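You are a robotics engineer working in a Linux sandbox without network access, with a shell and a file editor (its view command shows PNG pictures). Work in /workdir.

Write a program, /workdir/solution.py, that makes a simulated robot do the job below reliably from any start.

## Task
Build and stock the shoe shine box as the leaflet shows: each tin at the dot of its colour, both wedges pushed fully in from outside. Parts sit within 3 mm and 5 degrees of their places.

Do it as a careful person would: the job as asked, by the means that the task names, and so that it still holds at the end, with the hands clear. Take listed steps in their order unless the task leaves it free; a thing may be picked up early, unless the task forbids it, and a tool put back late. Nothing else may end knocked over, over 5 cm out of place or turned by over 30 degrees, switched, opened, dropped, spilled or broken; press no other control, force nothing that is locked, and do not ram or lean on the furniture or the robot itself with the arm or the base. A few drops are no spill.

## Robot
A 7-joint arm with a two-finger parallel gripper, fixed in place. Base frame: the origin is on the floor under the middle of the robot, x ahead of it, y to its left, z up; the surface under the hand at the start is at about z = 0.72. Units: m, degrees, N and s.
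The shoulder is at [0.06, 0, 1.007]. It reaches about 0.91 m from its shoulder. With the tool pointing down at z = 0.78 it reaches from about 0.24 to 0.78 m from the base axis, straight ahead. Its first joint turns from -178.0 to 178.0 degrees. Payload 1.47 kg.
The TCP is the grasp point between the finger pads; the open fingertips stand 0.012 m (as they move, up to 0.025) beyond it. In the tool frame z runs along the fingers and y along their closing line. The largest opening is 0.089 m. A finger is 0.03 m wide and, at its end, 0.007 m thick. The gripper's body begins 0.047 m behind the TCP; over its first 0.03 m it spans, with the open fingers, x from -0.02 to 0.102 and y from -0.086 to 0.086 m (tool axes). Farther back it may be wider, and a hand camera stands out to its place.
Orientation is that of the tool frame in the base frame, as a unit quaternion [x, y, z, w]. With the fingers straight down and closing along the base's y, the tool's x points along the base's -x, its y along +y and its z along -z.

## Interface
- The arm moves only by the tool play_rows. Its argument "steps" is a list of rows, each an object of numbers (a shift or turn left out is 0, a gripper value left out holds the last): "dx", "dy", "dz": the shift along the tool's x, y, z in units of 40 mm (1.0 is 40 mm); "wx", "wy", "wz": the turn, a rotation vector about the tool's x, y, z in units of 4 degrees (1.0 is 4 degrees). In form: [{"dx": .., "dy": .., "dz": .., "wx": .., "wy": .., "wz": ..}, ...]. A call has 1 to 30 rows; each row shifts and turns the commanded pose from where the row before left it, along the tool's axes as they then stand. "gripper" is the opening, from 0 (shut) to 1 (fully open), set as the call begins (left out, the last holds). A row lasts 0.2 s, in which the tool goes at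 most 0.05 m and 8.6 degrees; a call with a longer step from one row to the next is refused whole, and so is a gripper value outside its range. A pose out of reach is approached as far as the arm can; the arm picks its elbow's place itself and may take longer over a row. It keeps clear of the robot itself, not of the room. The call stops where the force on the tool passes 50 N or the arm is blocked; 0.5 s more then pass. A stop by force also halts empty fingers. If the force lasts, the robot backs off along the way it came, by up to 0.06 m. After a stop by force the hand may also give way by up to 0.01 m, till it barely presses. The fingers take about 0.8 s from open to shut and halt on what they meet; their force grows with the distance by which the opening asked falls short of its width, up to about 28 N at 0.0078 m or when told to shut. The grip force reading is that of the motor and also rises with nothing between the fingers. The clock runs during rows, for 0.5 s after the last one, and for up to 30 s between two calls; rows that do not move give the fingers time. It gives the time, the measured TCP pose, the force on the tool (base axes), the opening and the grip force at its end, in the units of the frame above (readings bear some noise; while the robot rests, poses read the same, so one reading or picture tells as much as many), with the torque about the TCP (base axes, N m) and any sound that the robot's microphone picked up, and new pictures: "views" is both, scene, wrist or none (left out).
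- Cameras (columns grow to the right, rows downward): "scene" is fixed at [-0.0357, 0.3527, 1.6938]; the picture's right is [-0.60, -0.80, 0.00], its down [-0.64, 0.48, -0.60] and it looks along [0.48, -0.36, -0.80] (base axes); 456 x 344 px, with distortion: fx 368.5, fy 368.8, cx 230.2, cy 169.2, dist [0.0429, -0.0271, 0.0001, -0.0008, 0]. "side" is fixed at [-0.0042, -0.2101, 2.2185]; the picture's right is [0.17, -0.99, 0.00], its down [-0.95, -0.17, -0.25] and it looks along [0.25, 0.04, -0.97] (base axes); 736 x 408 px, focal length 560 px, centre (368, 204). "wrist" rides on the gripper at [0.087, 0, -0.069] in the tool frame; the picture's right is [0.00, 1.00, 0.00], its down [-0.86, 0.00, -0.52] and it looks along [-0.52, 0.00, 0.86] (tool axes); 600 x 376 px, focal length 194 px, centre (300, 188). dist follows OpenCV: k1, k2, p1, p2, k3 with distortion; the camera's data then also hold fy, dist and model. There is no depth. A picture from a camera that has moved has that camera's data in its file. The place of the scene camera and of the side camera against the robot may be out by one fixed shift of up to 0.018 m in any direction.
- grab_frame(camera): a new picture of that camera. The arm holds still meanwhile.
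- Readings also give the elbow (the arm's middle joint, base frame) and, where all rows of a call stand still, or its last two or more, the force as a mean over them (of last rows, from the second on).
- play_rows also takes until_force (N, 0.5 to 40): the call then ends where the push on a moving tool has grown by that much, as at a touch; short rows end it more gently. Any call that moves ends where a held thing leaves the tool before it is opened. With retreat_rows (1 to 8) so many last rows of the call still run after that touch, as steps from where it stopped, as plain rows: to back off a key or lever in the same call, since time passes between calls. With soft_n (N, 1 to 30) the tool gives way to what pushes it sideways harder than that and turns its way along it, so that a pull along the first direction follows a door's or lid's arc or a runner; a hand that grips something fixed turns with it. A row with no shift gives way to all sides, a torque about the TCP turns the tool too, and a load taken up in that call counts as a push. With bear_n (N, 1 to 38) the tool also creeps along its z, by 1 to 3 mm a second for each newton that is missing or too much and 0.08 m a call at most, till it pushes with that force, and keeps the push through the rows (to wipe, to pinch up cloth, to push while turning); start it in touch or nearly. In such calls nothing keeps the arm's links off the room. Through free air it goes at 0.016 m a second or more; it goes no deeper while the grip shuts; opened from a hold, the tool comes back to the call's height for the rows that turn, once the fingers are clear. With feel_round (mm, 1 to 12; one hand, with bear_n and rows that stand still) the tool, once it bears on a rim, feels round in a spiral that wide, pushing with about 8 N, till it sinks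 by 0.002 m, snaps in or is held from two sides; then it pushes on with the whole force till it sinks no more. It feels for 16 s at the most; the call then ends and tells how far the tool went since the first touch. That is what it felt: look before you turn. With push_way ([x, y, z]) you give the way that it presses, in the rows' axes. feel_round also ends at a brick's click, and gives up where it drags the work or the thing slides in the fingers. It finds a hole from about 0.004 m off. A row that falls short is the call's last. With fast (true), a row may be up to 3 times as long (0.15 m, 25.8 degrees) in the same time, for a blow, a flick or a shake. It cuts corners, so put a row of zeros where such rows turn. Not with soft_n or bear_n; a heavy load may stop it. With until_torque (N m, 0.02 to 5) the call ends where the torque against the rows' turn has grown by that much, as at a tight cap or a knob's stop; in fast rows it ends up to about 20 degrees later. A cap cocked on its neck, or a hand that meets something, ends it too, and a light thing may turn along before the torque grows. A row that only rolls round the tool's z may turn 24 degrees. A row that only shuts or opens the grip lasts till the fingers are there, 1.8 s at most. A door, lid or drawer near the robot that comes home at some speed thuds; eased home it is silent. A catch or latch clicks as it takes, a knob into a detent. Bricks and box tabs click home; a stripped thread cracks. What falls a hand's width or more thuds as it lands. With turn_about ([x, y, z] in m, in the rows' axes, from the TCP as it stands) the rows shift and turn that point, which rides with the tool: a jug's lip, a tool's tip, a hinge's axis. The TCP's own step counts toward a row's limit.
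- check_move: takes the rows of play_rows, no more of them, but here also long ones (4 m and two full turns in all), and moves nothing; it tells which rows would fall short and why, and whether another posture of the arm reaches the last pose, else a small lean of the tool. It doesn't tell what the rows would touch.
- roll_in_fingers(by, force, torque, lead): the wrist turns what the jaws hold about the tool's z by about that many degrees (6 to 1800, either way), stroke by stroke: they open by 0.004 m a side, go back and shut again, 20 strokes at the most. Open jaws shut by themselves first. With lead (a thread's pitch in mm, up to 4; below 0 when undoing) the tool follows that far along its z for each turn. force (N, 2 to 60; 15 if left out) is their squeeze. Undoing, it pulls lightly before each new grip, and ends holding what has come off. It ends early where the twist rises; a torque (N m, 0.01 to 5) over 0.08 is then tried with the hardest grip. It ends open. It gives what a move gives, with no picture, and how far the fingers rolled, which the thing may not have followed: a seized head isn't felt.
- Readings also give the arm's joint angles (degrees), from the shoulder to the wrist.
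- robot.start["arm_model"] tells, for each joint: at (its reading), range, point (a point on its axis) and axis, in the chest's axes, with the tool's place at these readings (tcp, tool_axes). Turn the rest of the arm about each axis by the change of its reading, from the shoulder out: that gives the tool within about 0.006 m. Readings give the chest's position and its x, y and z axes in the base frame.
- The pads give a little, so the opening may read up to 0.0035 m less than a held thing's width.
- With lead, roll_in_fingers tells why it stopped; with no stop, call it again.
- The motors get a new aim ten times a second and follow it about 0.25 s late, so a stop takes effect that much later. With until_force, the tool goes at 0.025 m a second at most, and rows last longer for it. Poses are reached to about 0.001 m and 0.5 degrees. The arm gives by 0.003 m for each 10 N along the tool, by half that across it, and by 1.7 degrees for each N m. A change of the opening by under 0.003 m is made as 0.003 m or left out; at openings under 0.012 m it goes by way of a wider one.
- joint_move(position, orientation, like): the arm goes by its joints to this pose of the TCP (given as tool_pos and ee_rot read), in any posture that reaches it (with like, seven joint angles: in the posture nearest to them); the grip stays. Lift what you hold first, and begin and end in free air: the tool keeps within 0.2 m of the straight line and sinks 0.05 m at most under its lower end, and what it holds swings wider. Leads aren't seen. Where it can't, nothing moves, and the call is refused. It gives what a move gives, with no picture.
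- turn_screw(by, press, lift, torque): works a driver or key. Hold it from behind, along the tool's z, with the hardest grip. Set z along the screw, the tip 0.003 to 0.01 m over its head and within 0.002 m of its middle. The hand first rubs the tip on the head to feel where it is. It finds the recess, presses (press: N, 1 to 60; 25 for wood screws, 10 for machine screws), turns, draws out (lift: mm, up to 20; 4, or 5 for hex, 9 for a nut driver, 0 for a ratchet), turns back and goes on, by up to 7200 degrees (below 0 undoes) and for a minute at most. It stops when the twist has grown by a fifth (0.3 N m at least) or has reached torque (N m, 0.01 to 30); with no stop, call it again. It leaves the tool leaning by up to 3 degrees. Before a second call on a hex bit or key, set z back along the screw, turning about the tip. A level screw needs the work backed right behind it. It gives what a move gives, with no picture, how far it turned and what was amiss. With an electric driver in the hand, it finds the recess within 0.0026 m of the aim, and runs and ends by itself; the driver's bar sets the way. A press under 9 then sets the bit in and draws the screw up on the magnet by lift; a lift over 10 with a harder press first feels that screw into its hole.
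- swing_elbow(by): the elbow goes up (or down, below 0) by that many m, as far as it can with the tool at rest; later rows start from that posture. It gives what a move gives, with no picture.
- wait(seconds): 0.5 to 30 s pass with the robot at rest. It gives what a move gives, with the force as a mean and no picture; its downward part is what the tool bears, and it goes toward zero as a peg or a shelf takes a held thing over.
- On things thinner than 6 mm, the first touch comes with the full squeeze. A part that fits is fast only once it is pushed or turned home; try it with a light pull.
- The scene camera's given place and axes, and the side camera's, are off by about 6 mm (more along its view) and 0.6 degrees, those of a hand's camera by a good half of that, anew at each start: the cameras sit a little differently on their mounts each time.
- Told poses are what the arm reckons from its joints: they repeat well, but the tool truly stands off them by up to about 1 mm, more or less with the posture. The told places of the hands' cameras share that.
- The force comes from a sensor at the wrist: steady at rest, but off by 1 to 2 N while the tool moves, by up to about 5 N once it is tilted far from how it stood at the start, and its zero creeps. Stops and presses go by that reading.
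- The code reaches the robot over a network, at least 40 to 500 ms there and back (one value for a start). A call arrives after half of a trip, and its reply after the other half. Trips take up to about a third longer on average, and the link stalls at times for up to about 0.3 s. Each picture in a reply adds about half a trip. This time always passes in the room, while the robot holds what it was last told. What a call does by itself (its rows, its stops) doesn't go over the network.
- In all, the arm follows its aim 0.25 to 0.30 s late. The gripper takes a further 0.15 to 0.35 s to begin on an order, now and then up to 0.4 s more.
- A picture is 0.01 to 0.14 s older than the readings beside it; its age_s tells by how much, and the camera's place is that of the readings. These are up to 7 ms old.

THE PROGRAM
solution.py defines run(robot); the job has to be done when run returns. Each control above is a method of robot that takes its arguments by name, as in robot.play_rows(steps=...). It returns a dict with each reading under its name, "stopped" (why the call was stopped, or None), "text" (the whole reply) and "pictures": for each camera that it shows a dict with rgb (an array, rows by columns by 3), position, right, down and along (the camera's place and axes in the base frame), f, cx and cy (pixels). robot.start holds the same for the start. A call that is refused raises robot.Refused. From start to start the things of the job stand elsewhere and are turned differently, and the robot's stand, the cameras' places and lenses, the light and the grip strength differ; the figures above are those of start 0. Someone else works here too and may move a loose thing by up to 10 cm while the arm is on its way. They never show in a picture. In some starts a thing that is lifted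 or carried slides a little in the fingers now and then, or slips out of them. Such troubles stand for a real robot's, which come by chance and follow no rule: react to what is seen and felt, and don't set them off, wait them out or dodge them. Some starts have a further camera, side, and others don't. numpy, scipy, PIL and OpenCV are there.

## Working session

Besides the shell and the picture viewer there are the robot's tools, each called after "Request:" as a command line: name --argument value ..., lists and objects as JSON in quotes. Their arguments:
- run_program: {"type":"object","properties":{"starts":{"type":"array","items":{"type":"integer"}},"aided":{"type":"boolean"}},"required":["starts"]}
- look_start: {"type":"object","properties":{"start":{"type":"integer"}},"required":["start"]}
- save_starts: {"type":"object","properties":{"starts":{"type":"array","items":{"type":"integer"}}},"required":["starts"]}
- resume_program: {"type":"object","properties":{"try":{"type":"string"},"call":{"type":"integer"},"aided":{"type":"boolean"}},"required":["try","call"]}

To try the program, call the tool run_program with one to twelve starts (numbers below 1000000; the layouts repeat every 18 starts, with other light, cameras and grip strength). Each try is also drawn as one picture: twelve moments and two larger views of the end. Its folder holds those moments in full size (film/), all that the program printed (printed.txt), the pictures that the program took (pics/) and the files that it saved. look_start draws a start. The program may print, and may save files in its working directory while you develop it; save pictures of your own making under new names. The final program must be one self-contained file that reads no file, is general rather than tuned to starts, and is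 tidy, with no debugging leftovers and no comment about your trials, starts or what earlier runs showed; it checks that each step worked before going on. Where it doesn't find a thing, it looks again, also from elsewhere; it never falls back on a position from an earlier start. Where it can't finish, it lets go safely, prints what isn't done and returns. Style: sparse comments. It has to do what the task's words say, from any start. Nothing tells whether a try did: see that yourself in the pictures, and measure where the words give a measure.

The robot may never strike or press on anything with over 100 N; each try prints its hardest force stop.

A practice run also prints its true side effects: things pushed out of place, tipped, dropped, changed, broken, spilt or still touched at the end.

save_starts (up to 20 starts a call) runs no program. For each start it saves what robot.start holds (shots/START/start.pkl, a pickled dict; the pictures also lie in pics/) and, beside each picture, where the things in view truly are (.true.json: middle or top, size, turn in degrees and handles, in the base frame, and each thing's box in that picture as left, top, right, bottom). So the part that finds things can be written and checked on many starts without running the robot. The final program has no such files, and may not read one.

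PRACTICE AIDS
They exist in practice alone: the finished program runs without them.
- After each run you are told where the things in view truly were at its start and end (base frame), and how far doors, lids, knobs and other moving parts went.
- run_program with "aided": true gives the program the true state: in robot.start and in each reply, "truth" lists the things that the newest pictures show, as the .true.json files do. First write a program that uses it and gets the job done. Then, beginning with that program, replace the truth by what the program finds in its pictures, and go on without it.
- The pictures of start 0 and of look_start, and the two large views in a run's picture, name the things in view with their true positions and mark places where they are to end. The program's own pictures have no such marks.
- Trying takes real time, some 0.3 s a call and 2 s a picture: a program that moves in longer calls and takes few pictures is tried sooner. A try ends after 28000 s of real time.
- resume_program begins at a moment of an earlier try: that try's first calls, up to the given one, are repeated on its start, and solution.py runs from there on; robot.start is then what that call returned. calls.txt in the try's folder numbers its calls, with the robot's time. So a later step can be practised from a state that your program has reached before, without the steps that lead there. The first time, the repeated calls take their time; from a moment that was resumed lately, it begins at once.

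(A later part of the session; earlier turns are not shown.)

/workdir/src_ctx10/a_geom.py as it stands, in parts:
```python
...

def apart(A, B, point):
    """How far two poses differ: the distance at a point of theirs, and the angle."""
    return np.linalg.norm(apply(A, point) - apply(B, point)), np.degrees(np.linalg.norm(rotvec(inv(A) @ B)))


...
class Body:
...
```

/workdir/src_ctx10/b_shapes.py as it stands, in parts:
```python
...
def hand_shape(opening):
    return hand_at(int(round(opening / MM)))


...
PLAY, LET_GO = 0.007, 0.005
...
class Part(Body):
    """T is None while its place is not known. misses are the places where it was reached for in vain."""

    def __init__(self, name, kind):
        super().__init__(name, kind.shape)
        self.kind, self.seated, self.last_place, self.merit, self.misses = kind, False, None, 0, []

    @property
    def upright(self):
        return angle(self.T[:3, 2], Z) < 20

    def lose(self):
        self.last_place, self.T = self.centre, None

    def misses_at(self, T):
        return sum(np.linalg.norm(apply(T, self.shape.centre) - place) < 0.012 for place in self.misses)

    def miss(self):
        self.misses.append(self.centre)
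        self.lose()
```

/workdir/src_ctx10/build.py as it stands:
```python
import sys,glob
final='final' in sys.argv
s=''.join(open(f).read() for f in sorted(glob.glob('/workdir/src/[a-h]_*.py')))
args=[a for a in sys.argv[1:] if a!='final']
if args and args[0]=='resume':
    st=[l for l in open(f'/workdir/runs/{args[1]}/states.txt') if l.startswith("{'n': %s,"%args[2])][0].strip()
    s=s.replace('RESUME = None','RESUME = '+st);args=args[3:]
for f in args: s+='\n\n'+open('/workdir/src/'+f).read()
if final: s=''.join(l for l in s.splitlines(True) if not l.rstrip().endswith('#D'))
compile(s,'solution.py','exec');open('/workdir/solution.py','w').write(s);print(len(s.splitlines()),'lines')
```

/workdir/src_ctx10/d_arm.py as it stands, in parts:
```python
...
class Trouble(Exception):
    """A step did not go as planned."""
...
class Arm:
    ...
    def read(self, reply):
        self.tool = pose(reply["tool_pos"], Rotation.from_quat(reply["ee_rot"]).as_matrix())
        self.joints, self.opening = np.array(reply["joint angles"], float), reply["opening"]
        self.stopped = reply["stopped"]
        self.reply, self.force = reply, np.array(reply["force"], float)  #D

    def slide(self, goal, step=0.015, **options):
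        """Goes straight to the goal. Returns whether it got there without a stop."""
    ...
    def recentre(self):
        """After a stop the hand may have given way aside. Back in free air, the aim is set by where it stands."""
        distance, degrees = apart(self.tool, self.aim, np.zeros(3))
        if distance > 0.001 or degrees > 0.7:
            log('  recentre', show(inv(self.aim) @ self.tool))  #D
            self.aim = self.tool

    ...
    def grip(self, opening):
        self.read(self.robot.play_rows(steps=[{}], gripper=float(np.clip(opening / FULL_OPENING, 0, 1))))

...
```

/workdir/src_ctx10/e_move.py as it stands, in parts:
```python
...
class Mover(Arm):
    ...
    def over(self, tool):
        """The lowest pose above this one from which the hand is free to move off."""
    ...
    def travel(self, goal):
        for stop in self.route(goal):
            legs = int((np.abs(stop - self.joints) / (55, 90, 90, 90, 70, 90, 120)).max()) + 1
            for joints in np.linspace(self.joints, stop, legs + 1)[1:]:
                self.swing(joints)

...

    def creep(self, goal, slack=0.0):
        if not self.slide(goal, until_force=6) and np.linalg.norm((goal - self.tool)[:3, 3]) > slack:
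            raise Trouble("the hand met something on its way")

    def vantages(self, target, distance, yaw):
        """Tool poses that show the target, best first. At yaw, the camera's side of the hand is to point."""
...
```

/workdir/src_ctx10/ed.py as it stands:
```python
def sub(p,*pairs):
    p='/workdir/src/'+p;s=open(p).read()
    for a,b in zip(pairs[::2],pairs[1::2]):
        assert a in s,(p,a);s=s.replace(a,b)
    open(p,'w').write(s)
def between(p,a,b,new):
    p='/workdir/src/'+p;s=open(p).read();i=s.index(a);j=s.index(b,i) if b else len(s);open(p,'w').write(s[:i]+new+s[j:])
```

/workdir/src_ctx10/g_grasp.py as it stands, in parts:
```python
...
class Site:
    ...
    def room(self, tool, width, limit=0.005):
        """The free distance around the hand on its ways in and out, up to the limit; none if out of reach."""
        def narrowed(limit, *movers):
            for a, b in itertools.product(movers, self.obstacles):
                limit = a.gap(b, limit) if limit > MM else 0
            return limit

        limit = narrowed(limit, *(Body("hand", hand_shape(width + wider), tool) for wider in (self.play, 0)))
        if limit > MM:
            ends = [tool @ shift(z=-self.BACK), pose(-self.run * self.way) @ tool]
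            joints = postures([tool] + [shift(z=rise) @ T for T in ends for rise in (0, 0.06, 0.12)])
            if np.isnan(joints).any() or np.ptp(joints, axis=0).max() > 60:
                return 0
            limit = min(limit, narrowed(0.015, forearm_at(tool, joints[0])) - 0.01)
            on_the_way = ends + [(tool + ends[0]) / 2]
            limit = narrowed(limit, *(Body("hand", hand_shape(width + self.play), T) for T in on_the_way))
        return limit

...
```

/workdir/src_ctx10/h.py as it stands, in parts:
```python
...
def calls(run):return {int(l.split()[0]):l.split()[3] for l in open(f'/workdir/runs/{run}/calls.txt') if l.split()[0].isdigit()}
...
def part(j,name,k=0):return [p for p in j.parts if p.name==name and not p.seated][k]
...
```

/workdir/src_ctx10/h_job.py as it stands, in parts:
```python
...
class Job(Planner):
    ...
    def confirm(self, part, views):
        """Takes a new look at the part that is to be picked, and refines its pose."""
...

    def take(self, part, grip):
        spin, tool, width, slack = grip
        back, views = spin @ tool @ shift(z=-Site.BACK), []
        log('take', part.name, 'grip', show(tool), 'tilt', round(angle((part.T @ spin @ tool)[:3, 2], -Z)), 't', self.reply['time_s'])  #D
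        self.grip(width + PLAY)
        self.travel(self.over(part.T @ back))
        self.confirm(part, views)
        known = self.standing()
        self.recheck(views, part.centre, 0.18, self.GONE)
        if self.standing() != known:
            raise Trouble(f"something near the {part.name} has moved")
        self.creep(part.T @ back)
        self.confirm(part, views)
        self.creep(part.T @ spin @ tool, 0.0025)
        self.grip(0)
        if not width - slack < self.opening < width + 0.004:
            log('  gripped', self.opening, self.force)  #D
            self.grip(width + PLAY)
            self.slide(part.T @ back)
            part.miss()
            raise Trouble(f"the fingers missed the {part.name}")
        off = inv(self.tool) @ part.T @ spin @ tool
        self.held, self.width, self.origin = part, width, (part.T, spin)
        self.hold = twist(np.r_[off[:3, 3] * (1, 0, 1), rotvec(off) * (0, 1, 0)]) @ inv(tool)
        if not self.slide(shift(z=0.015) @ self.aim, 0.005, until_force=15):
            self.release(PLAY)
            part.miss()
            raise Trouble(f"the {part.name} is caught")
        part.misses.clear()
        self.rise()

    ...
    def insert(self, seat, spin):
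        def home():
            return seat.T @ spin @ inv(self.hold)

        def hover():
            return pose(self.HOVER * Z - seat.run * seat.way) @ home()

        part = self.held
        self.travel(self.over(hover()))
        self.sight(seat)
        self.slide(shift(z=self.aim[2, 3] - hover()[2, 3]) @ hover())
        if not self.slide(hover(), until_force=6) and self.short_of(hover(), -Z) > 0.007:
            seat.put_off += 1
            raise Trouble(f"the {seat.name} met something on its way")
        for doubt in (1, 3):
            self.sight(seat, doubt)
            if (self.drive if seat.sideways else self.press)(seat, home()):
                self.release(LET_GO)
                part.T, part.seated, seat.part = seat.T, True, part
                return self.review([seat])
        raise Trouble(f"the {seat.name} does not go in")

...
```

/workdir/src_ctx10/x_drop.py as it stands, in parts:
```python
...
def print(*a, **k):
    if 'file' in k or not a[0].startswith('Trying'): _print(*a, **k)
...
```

```bash
cd /workdir && export OMP_NUM_THREADS=1 OPENBLAS_NUM_THREADS=1 && python - <<'E'
exec(open('/workdir/src/ed.py').read())
sub('b_shapes.py',
'''    """T is None while its place is not known. misses are the places where it was reached for in vain."""
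''','''    """T is None while its place is not known.

    Since it was last lifted, it has been reached for in vain: at the places in misses, with the tool's poses in tries.
    """
''',
'''        self.kind, self.seated, self.last_place, self.merit, self.misses = kind, False, None, 0, []
''','''        self.kind, self.seated, self.last_place, self.merit, self.misses, self.tries = kind, False, None, 0, [], []
''',
'''    def miss(self):
''','''    def tries_with(self, tool):
        return sum(distance < 0.008 and degrees < 15 for distance, degrees in (apart(tool, T) for T in self.tries))

    def miss(self):
''')
sub('a_geom.py','def apart(A, B, point):','def apart(A, B, point=(0, 0, 0)):')
sub('d_arm.py','apart(self.tool, self.aim, np.zeros(3))','apart(self.tool, self.aim)')
sub('e_move.py','''    def creep(self, goal, slack=0.0):
        if not self.slide(goal, until_force=6) and np.linalg.norm((goal - self.tool)[:3, 3]) > slack:
''','''    def creep(self, goal, slack=0.0):
        start = self.aim
        if not self.slide(goal, until_force=6) and np.linalg.norm((goal - self.tool)[:3, 3]) > slack:
            self.slide(start)
''')
sub('g_grasp.py','''        limit = narrowed(limit, *(Body("hand", hand_shape(width + wider), tool) for wider in (self.play, 0)))
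''','''        if self.part.tries_with(tool) > 1:
            return 0
        limit = narrowed(limit, *(Body("hand", hand_shape(width + wider), tool) for wider in (self.play, 0)))
''','''up to the limit; none if out of reach."""''','''up to the limit; none if it can't go there."""''')
sub('h_job.py','''    def take(self, part, grip):
''','''    def approach(self, part, tool, slack=0.0):
        try:
            self.creep(part.T @ tool, slack)
        except Trouble:
            part.miss()
            raise

    def take(self, part, grip):
''','''        self.grip(width + PLAY)
        self.travel(self.over(part.T @ back))
''','''        part.tries.append(part.T @ spin @ tool)
        self.grip(width + PLAY)
        self.travel(self.over(part.T @ back))
''','''        self.creep(part.T @ back)
        self.confirm(part, views)
        self.creep(part.T @ spin @ tool, 0.0025)
''','''        self.approach(part, back)
        self.confirm(part, views)
        self.approach(part, spin @ tool, 0.0025)
''','''        part.misses.clear()
''','''        part.misses, part.tries = [], []
''','''        seat.put_off += 1
        raise Trouble(f"no grip gets''','''        seat.put_off += 1
        if seat.put_off > 2 and part.T is not None:
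            part.miss()
        raise Trouble(f"no grip gets''')
E
grep -n "def apply" -A4 src/a_geom.py; python src/build.py final && awk 'length>120' solution.py; python -m pyflakes solution.py 2>/dev/null; (timeout 500 python src/t17.py wedge 1 3; timeout 200 python src/t12.py 025_start160 $(grep -o "^{'n': [0-9]*" runs/025_start160/states.txt | head -1 | grep -o "[0-9]*$")) 2>&1 | tail -12 | cut -c1-700
```

```text
65:def apply(T, points):
66-    return np.asarray(points) @ T[:3, :3].T + T[:3, 3]
67-
68-
69-def unit(v):
1929 lines
plan dauber [0, 1] 2.28 effort 0 2
plan end panel [0, 1] 2.18 effort 0 2
plan end panel [0, 1] 2.09 effort 0 2
aside top bar inf 0.7399726919355788 2
plan slat [0, 1] 2.88 effort 0 2
plan slat [0, 1] 5.09 effort 0 2
plan top bar [0, 1] 2.71 effort 0 2
plan wedge [0, 1] 5.98 effort 0 2
plan wedge [0, 35, 1] 8.87 effort 1660 146
plan wedge [0, 1] 4.6 effort 0 2
plan footrest [0, 1] 3.31 effort 0 2
black tin tilt 0 w18 -> 0; brown tin tilt 0 w18 -> 0; red tin tilt 0 w18 -> 0; blue tin tilt 0 w18 -> 0; black brush tilt 47 w35 -> 45 STOP; black brush tilt 45 w33 -> 45; beige brush tilt 0 w33 -> 0; bottle tilt 2 w30 -> 0 STOP; bottle tilt 45 w30 -> 45; bottle tilt 2 w30 -> 0 STOP; bottle tilt 45 w30 -> 45; dauber tilt 0 w22 -> 0; end panel tilt 0 w12 -> 0; end panel tilt 0 w12 -> 0; top bar tilt 0 w50 -> 0 STOP; slat tilt 0 w8 -> 0; slat tilt 0 w8 -> 0; top bar tilt 0 w50 -> 0; wedge tilt 0 w14 -> 0; wedge tilt 0 w14 -> 0 STOP; wedge tilt 0 w14 -> 0; footrest tilt 0 w49 -> 0
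```

```bash
cd /workdir; grep -c "#D" solution.py; grep -n "log(\|RESUME\|dump(\|keep(\|Counted\|open(" solution.py; head -30 solution.py
```

```text
0
602:    r, g, b = np.moveaxis(np.log(linear / View.pine + 0.01), -1, 0)
640:        a, b = (np.log(view.colours(apply(T, shape.skin[index] + d * X)).sum(1) + 0.01) for d in (0.0015, -0.0015))
653:            green = np.log(view.sample(view.linear, view.project(rings))[..., 1] + 0.01)
693:            tone = np.log(cv2.remap(view.linear, *pixels, cv2.INTER_LINEAR, borderMode=cv2.BORDER_REPLICATE) + 0.012)
1246:                   key=lambda order: sum(np.log(likeness(s, c) + 1e-6) for s, c in zip(seen, order)))
1325:                            - np.log(min(area, 250 * MM ** 2)))
"""Builds and stocks the shoe shine box. Shapes are given in mm, everything else in m and degrees."""
import itertools
from collections import Counter, namedtuple
from contextlib import suppress
from functools import cached_property, lru_cache

import cv2
import numpy as np
from scipy import ndimage
from scipy.sparse.csgraph import dijkstra
from scipy.spatial import ConvexHull, KDTree
from scipy.spatial.transform import Rotation

MM = 1e-3
X, Y, Z = np.eye(3)
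FILLET = [(1, 0), (0.87, 0.5), (0.5, 0.87), (0, 1)]


# ---------------------------------------------------------------- poses and shapes

def pose(position=(0, 0, 0), axes=np.eye(3)):
    T = np.eye(4)
    T[:3, :3], T[:3, 3] = axes, position
    return T


def shift(x=0, y=0, z=0):
    return pose((x, y, z))
```

Request:
run_program --starts '[165,166,167,168,169,170,171,172]'

```text
start 165: the program ran to its end; ended at 1021 s after 528 calls; force stops 0; side effects: none; picture: runs/027_start165/film.png
truly, at the start (base frame, m): pine end panel middle [0.307, 0.506, 0.807], turned -45.0 degrees; dark side slat middle [0.29, 0.403, 0.748], turned 45.0 degrees; dark wedge middle [0.125, 0.318, 0.739], turned 89.0 degrees; black buffing brush middle [0.64, -0.123, 0.746], turned -94.0 degrees; white cream bottle middle [0.529, 0.0, 0.768], turned 62.0 degrees; pine end panel middle [0.675, 0.138, 0.807], turned -45.0 degrees; dark side slat middle [0.573, 0.12, 0.748], turned 45.0 degrees; dark wedge middle [0.404, 0.101, 0.739], turned 47.0 degrees; beige buffing brush middle [0.721, -0.014, 0.746], turned 22.0 degrees; white cream bottle middle [0.574, 0.038, 0.768], turned 32.0 degrees; black polish tin middle [0.219, 0.523, 0.757], turned -121.0 degrees; brown polish tin middle [0.283, 0.587, 0.757], turned -121.0 degrees; red polish tin middle [0.177, 0.566, 0.757], turned -121.0 degrees; blue polish tin middle [0.24, 0.629, 0.757], turned -121.0 degrees; round polish dauber middle [0.774, 0.096, 0.777], turned -45.0 degrees; pine top bar middle [0.532, 0.362, 0.748], turned -45.0 degrees
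truly, at the end (base frame, m): pine end panel middle [0.33, 0.356, 0.815], turned -45.0 degrees; dark side slat middle [0.479, 0.309, 0.792], turned -45.0 degrees; dark wedge middle [0.33, 0.355, 0.878], turned 135.0 degrees; black buffing brush middle [0.352, 0.285, 0.754], turned -45.0 degrees; white cream bottle middle [0.526, 0.212, 0.776], turned 50.0 degrees; pine end panel middle [0.526, 0.161, 0.815], turned -45.0 degrees; dark side slat middle [0.377, 0.208, 0.792], turned -45.0 degrees; dark wedge middle [0.525, 0.161, 0.878], turned -45.0 degrees; beige buffing brush middle [0.429, 0.208, 0.754], turned -45.0 degrees; white cream bottle middle [0.492, 0.245, 0.776], turned 65.0 degrees; black polish tin middle [0.377, 0.355, 0.765], turned -134.0 degrees; brown polish tin middle [0.404, 0.329, 0.765], turned -134.0 degrees; red polish tin middle [0.43, 0.303, 0.765], turned -134.0 degrees; blue polish tin middle [0.456, 0.277, 0.765], turned -134.0 degrees; round polish dauber middle [0.484, 0.16, 0.785], turned -104.0 degrees; pine top bar middle [0.427, 0.258, 0.867], turned -45.0 degrees
The box is built and stocked.

start 166: the program ran to its end; ended at 925 s after 532 calls; force stops 0; side effects: none; picture: runs/027_start166/film.png
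truly, at the start (base frame, m): pine end panel middle [0.272, 0.612, 0.807], turned -45.0 degrees; dark side slat middle [0.254, 0.509, 0.748], turned 45.0 degrees; dark wedge middle [0.112, 0.516, 0.739], turned 64.0 degrees; black buffing brush middle [0.564, 0.015, 0.746], turned -112.0 degrees; white cream bottle middle [0.646, 0.122, 0.768], turned -37.0 degrees; pine end panel middle [0.64, 0.244, 0.807], turned -45.0 degrees; dark side slat middle [0.537, 0.226, 0.748], turned 45.0 degrees; dark wedge middle [0.563, 0.163, 0.739], turned 111.0 degrees; beige buffing brush middle [0.729, 0.077, 0.746], turned 174.0 degrees; white cream bottle middle [0.693, 0.232, 0.768], turned -46.0 degrees; black polish tin middle [0.184, 0.629, 0.757], turned -129.0 degrees; brown polish tin middle [0.247, 0.693, 0.757], turned -129.0 degrees; red polish tin middle [0.141, 0.672, 0.757], turned -129.0 degrees; blue polish tin middle [0.205, 0.735, 0.757], turned -129.0 degrees; round polish dauber middle [0.739, 0.202, 0.777], turned -45.0 degrees; pine top bar middle [0.496, 0.468, 0.748], turned -45.0 degrees
truly, at the end (base frame, m): pine end panel middle [0.295, 0.462, 0.815], turned -45.0 degrees; dark side slat middle [0.342, 0.313, 0.792], turned 135.0 degrees; dark wedge middle [0.296, 0.461, 0.878], turned 135.0 degrees; black buffing brush middle [0.318, 0.392, 0.754], turned -45.0 degrees; white cream bottle middle [0.491, 0.318, 0.776], turned -68.0 degrees; pine end panel middle [0.49, 0.267, 0.815], turned -45.0 degrees; dark side slat middle [0.444, 0.415, 0.792], turned 135.0 degrees; dark wedge middle [0.49, 0.268, 0.878], turned -45.0 degrees; beige buffing brush middle [0.395, 0.315, 0.754], turned 135.0 degrees; white cream bottle middle [0.457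, 0.35, 0.776], turned 75.0 degrees; black polish tin middle [0.343, 0.462, 0.765], turned -135.0 degrees; brown polish tin middle [0.368, 0.434, 0.765], turned -135.0 degrees; red polish tin middle [0.395, 0.409, 0.765], turned -135.0 degrees; blue polish tin middle [0.42, 0.383, 0.765], turned -135.0 degrees; round polish dauber middle [0.449, 0.266, 0.785], turned 30.0 degrees; pine top bar middle [0.393, 0.365, 0.867], turned -45.0 degrees
The box is built and stocked.

start 167: the program ran to its end; ended at 1091 s after 727 calls; force stops 0; side effects: none; picture: runs/027_start167/film.png
truly, at the start (base frame, m): pine end panel middle [0.525, 0.09, 0.807], turned -90.0 degrees; dark side slat middle [0.44, 0.03, 0.748], turned 0.0 degrees; dark wedge middle [0.269, 0.129, 0.739], turned 66.0 degrees; black buffing brush middle [0.474, -0.522, 0.746], turned 110.0 degrees; white cream bottle middle [0.361, -0.671, 0.753], turned -66.0 degrees; pine end panel middle [0.525, -0.43, 0.807], turned -90.0 degrees; dark side slat middle [0.44, -0.37, 0.748], turned 0.0 degrees; dark wedge middle [0.319, -0.454, 0.739], turned -77.0 degrees; beige buffing brush middle [0.377, -0.503, 0.746], turned 97.0 degrees; white cream bottle middle [0.314, -0.29, 0.768], turned -148.0 degrees; black polish tin middle [0.475, 0.165, 0.757], turned -167.0 degrees; brown polish tin middle [0.565, 0.165, 0.757], turned -167.0 degrees; red polish tin middle [0.475, 0.225, 0.757], turned -167.0 degrees; blue polish tin middle [0.565, 0.225, 0.757], turned -167.0 degrees; round polish dauber middle [0.565, -0.53, 0.777], turned -90.0 degrees; pine top bar middle [0.582, -0.17, 0.748], turned -90.0 degrees
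truly, at the end (base frame, m): pine end panel middle [0.435, -0.032, 0.815], turned -90.0 degrees; dark side slat middle [0.363, -0.17, 0.792], turned -90.0 degrees; dark wedge middle [0.435, -0.033, 0.878], turned 90.0 degrees; black buffing brush middle [0.402, -0.099, 0.754], turned 90.0 degrees; white cream bottle middle [0.471, -0.273, 0.776], turned 63.0 degrees; pine end panel middle [0.435, -0.308, 0.815], turned -90.0 degrees; dark side slat middle [0.507, -0.17, 0.792], turned -90.0 degrees; dark wedge middle [0.435, -0.307, 0.878], turned -90.0 degrees; beige buffing brush middle [0.402, -0.207, 0.754], turned 90.0 degrees; white cream bottle middle [0.472, -0.225, 0.776], turned -134.0 degrees; black polish tin middle [0.468, -0.066, 0.765], turned -179.0 degrees; brown polish tin middle [0.468, -0.103, 0.765], turned -179.0 degrees; red polish tin middle [0.469, -0.14, 0.765], turned -179.0 degrees; blue polish tin middle [0.469, -0.177, 0.765], turned -179.0 degrees; round polish dauber middle [0.405, -0.279, 0.785], turned -151.0 degrees; pine top bar middle [0.435, -0.17, 0.867], turned -90.0 degrees
Trying again: the end panel does not go in.
The box is built and stocked.

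start 168: the program ran to its end; ended at 1184 s after 638 calls; force stops 0; side effects: none; picture: runs/027_start168/film.png
truly, at the start (base frame, m): pine end panel middle [0.343, 0.541, 0.807], turned -45.0 degrees; dark side slat middle [0.325, 0.439, 0.748], turned 45.0 degrees; dark wedge middle [0.295, 0.309, 0.739], turned -44.0 degrees; black buffing brush middle [0.673, -0.09, 0.746], turned 180.0 degrees; white cream bottle middle [0.607, -0.027, 0.768], turned 33.0 degrees; pine end panel middle [0.711, 0.174, 0.807], turned -45.0 degrees; dark side slat middle [0.608, 0.156, 0.748], turned 45.0 degrees; dark wedge middle [0.747, 0.13, 0.739], turned -107.0 degrees; beige buffing brush middle [0.693, 0.007, 0.746], turned -41.0 degrees; white cream bottle middle [0.808, 0.01, 0.768], turned -21.0 degrees; black polish tin middle [0.254, 0.559, 0.757], turned -129.0 degrees; brown polish tin middle [0.318, 0.622, 0.757], turned -129.0 degrees; red polish tin middle [0.212, 0.601, 0.757], turned -129.0 degrees; blue polish tin middle [0.276, 0.665, 0.757], turned -129.0 degrees; round polish dauber middle [0.81, 0.131, 0.777], turned -45.0 degrees; pine top bar middle [0.567, 0.398, 0.748], turned -45.0 degrees
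truly, at the end (base frame, m): pine end panel middle [0.366, 0.392, 0.815], turned -45.0 degrees; dark side slat middle [0.412, 0.244, 0.792], turned -45.0 degrees; dark wedge middle [0.561, 0.198, 0.878], turned -45.0 degrees; black buffing brush middle [0.388, 0.321, 0.754], turned 134.0 degrees; white cream bottle middle [0.528, 0.281, 0.776], turned 63.0 degrees; pine end panel middle [0.561, 0.197, 0.815], turned -45.0 degrees; dark side slat middle [0.515, 0.345, 0.792], turned -45.0 degrees; dark wedge middle [0.366, 0.391, 0.878], turned 134.0 degrees; beige buffing brush middle [0.465, 0.244, 0.754], turned -45.0 degrees; white cream bottle middle [0.562, 0.247, 0.776], turned -48.0 degrees; black polish tin middle [0.413, 0.391, 0.765], turned -134.0 degrees; brown polish tin middle [0.439, 0.365, 0.765], turned -134.0 degrees; red polish tin middle [0.465, 0.339, 0.765], turned -134.0 degrees; blue polish tin middle [0.492, 0.313, 0.765], turned -136.0 degrees; round polish dauber middle [0.519, 0.196, 0.785], turned -91.0 degrees; pine top bar middle [0.464, 0.294, 0.867], turned -45.0 degrees
The box is built and stocked.

start 169: the program ran to its end; ended at 1051 s after 601 calls; force stops 0; side effects: none; picture: runs/027_start169/film.png
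truly, at the start (base frame, m): pine end panel middle [0.307, 0.647, 0.807], turned -45.0 degrees; dark side slat middle [0.29, 0.545, 0.748], turned 45.0 degrees; dark wedge middle [0.195, 0.508, 0.739], turned -150.0 degrees; black buffing brush middle [0.663, -0.006, 0.746], turned -55.0 degrees; white cream bottle middle [0.592, 0.103, 0.768], turned -47.0 degrees; pine end panel middle [0.675, 0.28, 0.807], turned -45.0 degrees; dark side slat middle [0.573, 0.262, 0.748], turned 45.0 degrees; dark wedge middle [0.39, 0.268, 0.739], turned -46.0 degrees; beige buffing brush middle [0.672, 0.198, 0.746], turned -122.0 degrees; white cream bottle middle [0.775, 0.143, 0.768], turned -91.0 degrees; black polish tin middle [0.219, 0.665, 0.757], turned -128.0 degrees; brown polish tin middle [0.283, 0.728, 0.757], turned -128.0 degrees; red polish tin middle [0.176, 0.707, 0.757], turned -128.0 degrees; blue polish tin middle [0.24, 0.771, 0.757], turned -128.0 degrees; round polish dauber middle [0.774, 0.237, 0.777], turned -45.0 degrees; pine top bar middle [0.532, 0.504, 0.748], turned -45.0 degrees
truly, at the end (base frame, m): pine end panel middle [0.33, 0.498, 0.815], turned -45.0 degrees; dark side slat middle [0.479, 0.452, 0.792], turned 135.0 degrees; dark wedge middle [0.331, 0.497, 0.878], turned 135.0 degrees; black buffing brush middle [0.352, 0.428, 0.754], turned 135.0 degrees; white cream bottle middle [0.492, 0.387, 0.776], turned -16.0 degrees; pine end panel middle [0.525, 0.303, 0.815], turned -45.0 degrees; dark side slat middle [0.378, 0.349, 0.792], turned 135.0 degrees; dark wedge middle [0.525, 0.303, 0.878], turned -44.0 degrees; beige buffing brush middle [0.428, 0.35, 0.754], turned 135.0 degrees; white cream bottle middle [0.526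, 0.354, 0.776], turned -119.0 degrees; black polish tin middle [0.377, 0.497, 0.765], turned -135.0 degrees; brown polish tin middle [0.404, 0.471, 0.765], turned -135.0 degrees; red polish tin middle [0.429, 0.444, 0.765], turned -135.0 degrees; blue polish tin middle [0.455, 0.418, 0.765], turned -135.0 degrees; round polish dauber middle [0.484, 0.302, 0.785], turned -59.0 degrees; pine top bar middle [0.428, 0.4, 0.867], turned -45.0 degrees
Trying again: the blue tin is not where it was.
The box is built and stocked.

start 170: the program ran to its end; ended at 1126 s after 653 calls; force stops 0; side effects: none; picture: runs/027_start170/film.png
truly, at the start (base frame, m): pine end panel middle [0.307, 0.506, 0.807], turned -45.0 degrees; dark side slat middle [0.29, 0.403, 0.748], turned 45.0 degrees; dark wedge middle [0.136, 0.308, 0.739], turned 39.0 degrees; black buffing brush middle [0.608, -0.078, 0.746], turned -49.0 degrees; white cream bottle middle [0.574, 0.021, 0.768], turned -38.0 degrees; pine end panel middle [0.675, 0.138, 0.807], turned -45.0 degrees; dark side slat middle [0.573, 0.12, 0.748], turned 45.0 degrees; dark wedge middle [0.46, 0.067, 0.739], turned -30.0 degrees; beige buffing brush middle [0.709, -0.066, 0.746], turned -32.0 degrees; white cream bottle middle [0.805, 0.054, 0.768], turned -121.0 degrees; black polish tin middle [0.219, 0.523, 0.757], turned -128.0 degrees; brown polish tin middle [0.283, 0.587, 0.757], turned -128.0 degrees; red polish tin middle [0.177, 0.566, 0.757], turned -128.0 degrees; blue polish tin middle [0.24, 0.629, 0.757], turned -128.0 degrees; round polish dauber middle [0.774, 0.096, 0.777], turned -45.0 degrees; pine top bar middle [0.532, 0.362, 0.748], turned -45.0 degrees
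truly, at the end (base frame, m): pine end panel middle [0.33, 0.356, 0.815], turned -45.0 degrees; dark side slat middle [0.377, 0.208, 0.792], turned -45.0 degrees; dark wedge middle [0.331, 0.355, 0.878], turned 135.0 degrees; black buffing brush middle [0.352, 0.285, 0.754], turned -45.0 degrees; white cream bottle middle [0.492, 0.246, 0.776], turned -9.0 degrees; pine end panel middle [0.526, 0.161, 0.815], turned -45.0 degrees; dark side slat middle [0.479, 0.31, 0.792], turned -45.0 degrees; dark wedge middle [0.525, 0.161, 0.878], turned -45.0 degrees; beige buffing brush middle [0.429, 0.21, 0.754], turned -45.0 degrees; white cream bottle middle [0.525, 0.212, 0.776], turned -137.0 degrees; black polish tin middle [0.377, 0.355, 0.765], turned -135.0 degrees; brown polish tin middle [0.404, 0.33, 0.765], turned -135.0 degrees; red polish tin middle [0.43, 0.304, 0.765], turned -134.0 degrees; blue polish tin middle [0.456, 0.277, 0.765], turned -135.0 degrees; round polish dauber middle [0.483, 0.16, 0.785], turned 89.0 degrees; pine top bar middle [0.428, 0.258, 0.867], turned -45.0 degrees
Trying again: something near the black brush has moved.
The box is built and stocked.

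start 171: the program ran to its end; ended at 1097 s after 608 calls; force stops 0; side effects: none; picture: runs/027_start171/film.png
truly, at the start (base frame, m): pine end panel middle [0.525, 0.29, 0.807], turned -90.0 degrees; dark side slat middle [0.44, 0.23, 0.748], turned 0.0 degrees; dark wedge middle [0.255, 0.326, 0.733], turned 170.0 degrees; black buffing brush middle [0.378, -0.303, 0.746], turned -92.0 degrees; white cream bottle middle [0.453, -0.281, 0.768], turned -103.0 degrees; pine end panel middle [0.525, -0.23, 0.807], turned -90.0 degrees; dark side slat middle [0.44, -0.17, 0.748], turned 0.0 degrees; dark wedge middle [0.315, -0.238, 0.739], turned -90.0 degrees; beige buffing brush middle [0.42, -0.417, 0.746], turned 144.0 degrees; white cream bottle middle [0.536, -0.41, 0.768], turned 123.0 degrees; black polish tin middle [0.475, 0.365, 0.757], turned -175.0 degrees; brown polish tin middle [0.565, 0.365, 0.757], turned -175.0 degrees; red polish tin middle [0.475, 0.425, 0.757], turned -175.0 degrees; blue polish tin middle [0.565, 0.425, 0.757], turned -175.0 degrees; round polish dauber middle [0.565, -0.33, 0.777], turned -90.0 degrees; pine top bar middle [0.582, 0.03, 0.748], turned -90.0 degrees
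truly, at the end (base frame, m): pine end panel middle [0.436, 0.168, 0.815], turned -90.0 degrees; dark side slat middle [0.364, 0.03, 0.792], turned -90.0 degrees; dark wedge middle [0.435, -0.107, 0.878], turned -90.0 degrees; black buffing brush middle [0.402, 0.102, 0.754], turned 90.0 degrees; white cream bottle middle [0.472, -0.025, 0.776], turned -99.0 degrees; pine end panel middle [0.436, -0.108, 0.815], turned -90.0 degrees; dark side slat middle [0.508, 0.03, 0.792], turned 90.0 degrees; dark wedge middle [0.436, 0.168, 0.878], turned 90.0 degrees; beige buffing brush middle [0.402, -0.005, 0.754], turned 90.0 degrees; white cream bottle middle [0.472, -0.072, 0.776], turned 109.0 degrees; black polish tin middle [0.468, 0.135, 0.765], turned -178.0 degrees; brown polish tin middle [0.468, 0.098, 0.765], turned -178.0 degrees; red polish tin middle [0.468, 0.06, 0.765], turned -178.0 degrees; blue polish tin middle [0.469, 0.023, 0.765], turned -178.0 degrees; round polish dauber middle [0.405, -0.079, 0.785], turned -74.0 degrees; pine top bar middle [0.435, 0.03, 0.867], turned -90.0 degrees
Trying again: the footrest slipped out of the fingers.
The box is built and stocked.

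start 172: the program ran to its end; ended at 1522 s after 846 calls; force stops 0; side effects: none; picture: runs/027_start172/film.png
truly, at the start (base frame, m): pine end panel middle [0.307, 0.576, 0.807], turned -45.0 degrees; dark side slat middle [0.29, 0.474, 0.748], turned 45.0 degrees; dark wedge middle [0.219, 0.347, 0.739], turned -113.0 degrees; black buffing brush middle [0.663, -0.06, 0.746], turned -131.0 degrees; white cream bottle middle [0.728, 0.146, 0.768], turned -137.0 degrees; pine end panel middle [0.675, 0.209, 0.807], turned -45.0 degrees; dark side slat middle [0.573, 0.191, 0.748], turned 45.0 degrees; dark wedge middle [0.577, 0.091, 0.739], turned -72.0 degrees; beige buffing brush middle [0.88, 0.089, 0.736], turned -130.0 degrees; white cream bottle middle [0.591, -0.01, 0.768], turned -16.0 degrees; black polish tin middle [0.219, 0.594, 0.757], turned -123.0 degrees; brown polish tin middle [0.283, 0.658, 0.757], turned -123.0 degrees; red polish tin middle [0.177, 0.636, 0.757], turned -123.0 degrees; blue polish tin middle [0.24, 0.7, 0.757], turned -123.0 degrees; round polish dauber middle [0.774, 0.166, 0.777], turned -45.0 degrees; pine top bar middle [0.532, 0.433, 0.748], turned -45.0 degrees
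truly, at the end (base frame, m): pine end panel middle [0.33, 0.426, 0.815], turned -45.0 degrees; dark side slat middle [0.479, 0.379, 0.792], turned -45.0 degrees; dark wedge middle [0.331, 0.426, 0.878], turned 135.0 degrees; black buffing brush middle [0.354, 0.356, 0.754], turned -45.0 degrees; white cream bottle middle [0.493, 0.315, 0.776], turned -120.0 degrees; pine end panel middle [0.525, 0.231, 0.815], turned -45.0 degrees; dark side slat middle [0.377, 0.278, 0.792], turned -45.0 degrees; dark wedge middle [0.525, 0.232, 0.878], turned -45.0 degrees; beige buffing brush middle [0.43, 0.28, 0.754], turned -45.0 degrees; white cream bottle middle [0.526, 0.283, 0.776], turned -28.0 degrees; black polish tin middle [0.378, 0.426, 0.765], turned -134.0 degrees; brown polish tin middle [0.404, 0.399, 0.765], turned -134.0 degrees; red polish tin middle [0.431, 0.374, 0.765], turned -134.0 degrees; blue polish tin middle [0.457, 0.347, 0.765], turned -135.0 degrees; round polish dauber middle [0.484, 0.23, 0.785], turned 29.0 degrees; pine top bar middle [0.428, 0.329, 0.867], turned -45.0 degrees
Trying again: no grip gets the beige brush to its place.
Trying again: the end panel does not go in.
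Trying again: the slat slipped out of the fingers.
The box is built and stocked.
```

```bash
cd /workdir && cp solution.py solution_027.py && python src/ends.py 027 && cat src/ends.py
```

```text
# last wrist pictures of tries: ends.py RUNPREFIX
import cv2,glob,sys,os,numpy as np
ims=[]
for d in sorted(glob.glob(f'/workdir/runs/{sys.argv[1]}*')):
    f=sorted(glob.glob(d+'/pics/*wrist.png'),key=lambda p:int(os.path.basename(p).split('_')[0]))[-1]
    i=cv2.resize(cv2.imread(f)[::-1,::-1][40:376,60:540],None,fx=.95,fy=.95,interpolation=cv2.INTER_AREA);cv2.putText(i,d.split('start')[-1],(5,20),0,.7,(0,255,255),2);ims.append(i)
while len(ims)%4:ims.append(ims[0]*0)
cv2.imwrite('/workdir/v/m.png',np.vstack([np.hstack(ims[i:i+4]) for i in range(0,len(ims),4)]))
```

View /workdir/v/m.png

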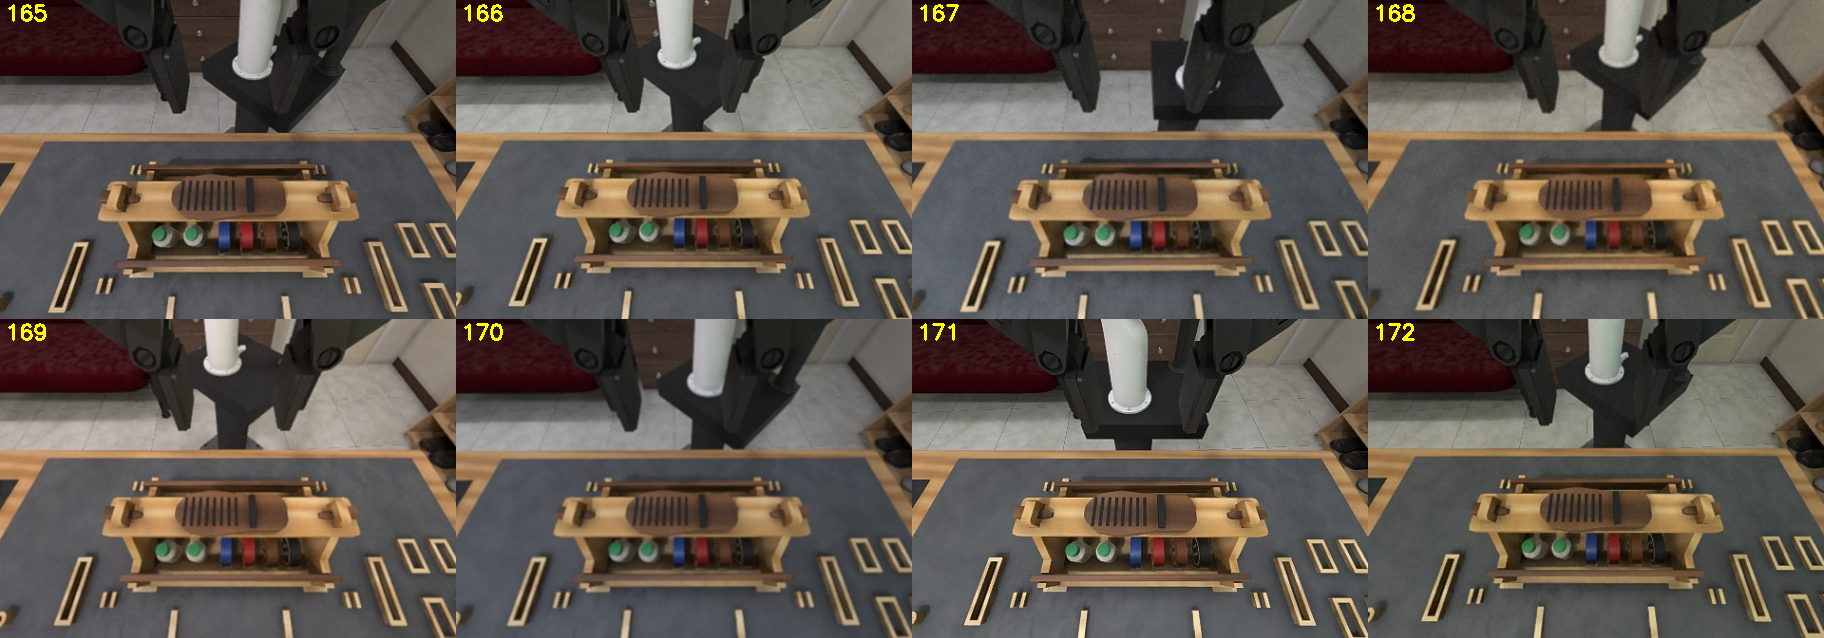

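```bash
cd /workdir && ls runs/027_start167 && head -5 runs/027_start167/calls.txt | cut -c1-300 && python - <<'E'
import re
for s in (167,172):
    L=open(f'/workdir/runs/027_start{s}/calls.txt').read().splitlines()
    print(s,len(L))
    print(open(f'/workdir/runs/027_start{s}/printed.txt').read())
E
grep -n "stopped" runs/027_start167/calls.txt | wc -l; grep -n "stopped" runs/027_start167/calls.txt | cut -c1-170 | sed -n 1,90p
```

```text
calls.txt
film
film.png
pics
printed.txt
solution.py
1 2.2 s joint_move
2 4.4 s joint_move
3 4.5 s grab_frame
4 8.0 s joint_move
5 8.2 s grab_frame
167 727
Trying again: the end panel does not go in.
The box is built and stocked.

172 846
Trying again: no grip gets the beige brush to its place.
Trying again: the end panel does not go in.
Trying again: the slat slipped out of the fingers.
The box is built and stocked.

0
```

```bash
cd /workdir && python - <<'E'
import itertools,os
for s in (167,172):
    L=[l.split() for l in open(f'/workdir/runs/027_start{s}/calls.txt')]
    out=[]
    for k,g in itertools.groupby(L,key=lambda l:l[3]):
        g=list(g)
        if len(g)>14: out.append((k,g[0][0],g[-1][0],g[0][1],g[-1][1]))
    print(s,out)
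E
ls runs/027_start167/pics | grep png | sed -n 60,130p | tr '\n' ' '; sed -n 300,310p runs/027_start167/calls.txt
```

```text
167 [('play_rows', '186', '206', '329.4', '358.2'), ('play_rows', '320', '379', '523.1', '597.5'), ('play_rows', '381', '442', '598.7', '675.6'), ('play_rows', '560', '575', '847.1', '872.3'), ('play_rows', '679', '723', '1028.5', '1088.0')]
172 [('play_rows', '329', '343', '650.7', '675.0'), ('play_rows', '390', '449', '748.9', '829.6'), ('play_rows', '451', '523', '831.1', '957.6'), ('play_rows', '666', '685', '1192.9', '1239.8'), ('play_rows', '687', '717', '1241.5', '1294.5')]
265_wrist.png 274_wrist.png 277_wrist.png 285_wrist.png 291_wrist.png 293_wrist.png 302_wrist.png 305_wrist.png 312_wrist.png 316_wrist.png 317_wrist.png 320_wrist.png 322_wrist.png 328_wrist.png 331_wrist.png 339_wrist.png 342_wrist.png 344_wrist.png 350_wrist.png 353_wrist.png 417_wrist.png 483_wrist.png 490_wrist.png 493_wrist.png 495_wrist.png 501_wrist.png 504_wrist.png 511_wrist.png 513_wrist.png 514_wrist.png 518_wrist.png 520_wrist.png 526_wrist.png 532_wrist.png 537_wrist.png 539_wrist.png 548_wrist.png 551_wrist.png 558_wrist.png 563_wrist.png 565_wrist.png 574_wrist.png 577_wrist.png 584_wrist.png 586_wrist.png 587_wrist.png 590_wrist.png 592_wrist.png 600_wrist.png 603_wrist.png 620_wrist.png 626_wrist.png 628_wrist.png 636_wrist.png 639_wrist.png 647_wrist.png 652_wrist.png 654_wrist.png 661_wrist.png 665_wrist.png 673_wrist.png 684_wrist.png 685_wrist.png 687_wrist.png 690_wrist.png 701_wrist.png 703_wrist.png 706_wrist.png 711_wrist.png 713_wrist.png 722_wrist.png 300 497.5 s play_rows
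301 499.5 s play_rows
302 500.7 s play_rows
303 502.1 s play_rows
304 502.9 s play_rows
305 503.0 s grab_frame
306 504.4 s play_rows
307 506.6 s joint_move
308 506.6 s grab_frame
309 507.8 s play_rows
310 507.8 s grab_frame
```

```bash
cd /workdir && ls runs/027_start172/pics | grep png | tr '\n' ' ' | grep -o "\b[345][0-9][0-9]_wrist" | tr '\n' ' '; python - <<'E'
import cv2,numpy as np
def im(s,n):
    i=cv2.imread(f'/workdir/runs/027_start{s}/pics/{n}_wrist.png')[::-1,::-1].copy();cv2.putText(i,f'{s} {n}',(5,20),0,.7,(0,255,255),2);return i
a=[im(167,n) for n in (350,353,417,483,490,504)]
cv2.imwrite('/workdir/v/m.png',np.vstack([np.hstack(a[:3]),np.hstack(a[3:])]))
E
```

```text
303_wrist 309_wrist 311_wrist 317_wrist 324_wrist 330_wrist 332_wrist 341_wrist 347_wrist 352_wrist 355_wrist 363_wrist 366_wrist 383_wrist 386_wrist 387_wrist 389_wrist 392_wrist 396_wrist 399_wrist 405_wrist 408_wrist 415_wrist 418_wrist 420_wrist 427_wrist 430_wrist 493_wrist 571_wrist 577_wrist 580_wrist 582_wrist 588_wrist 591_wrist 598_wrist 
```

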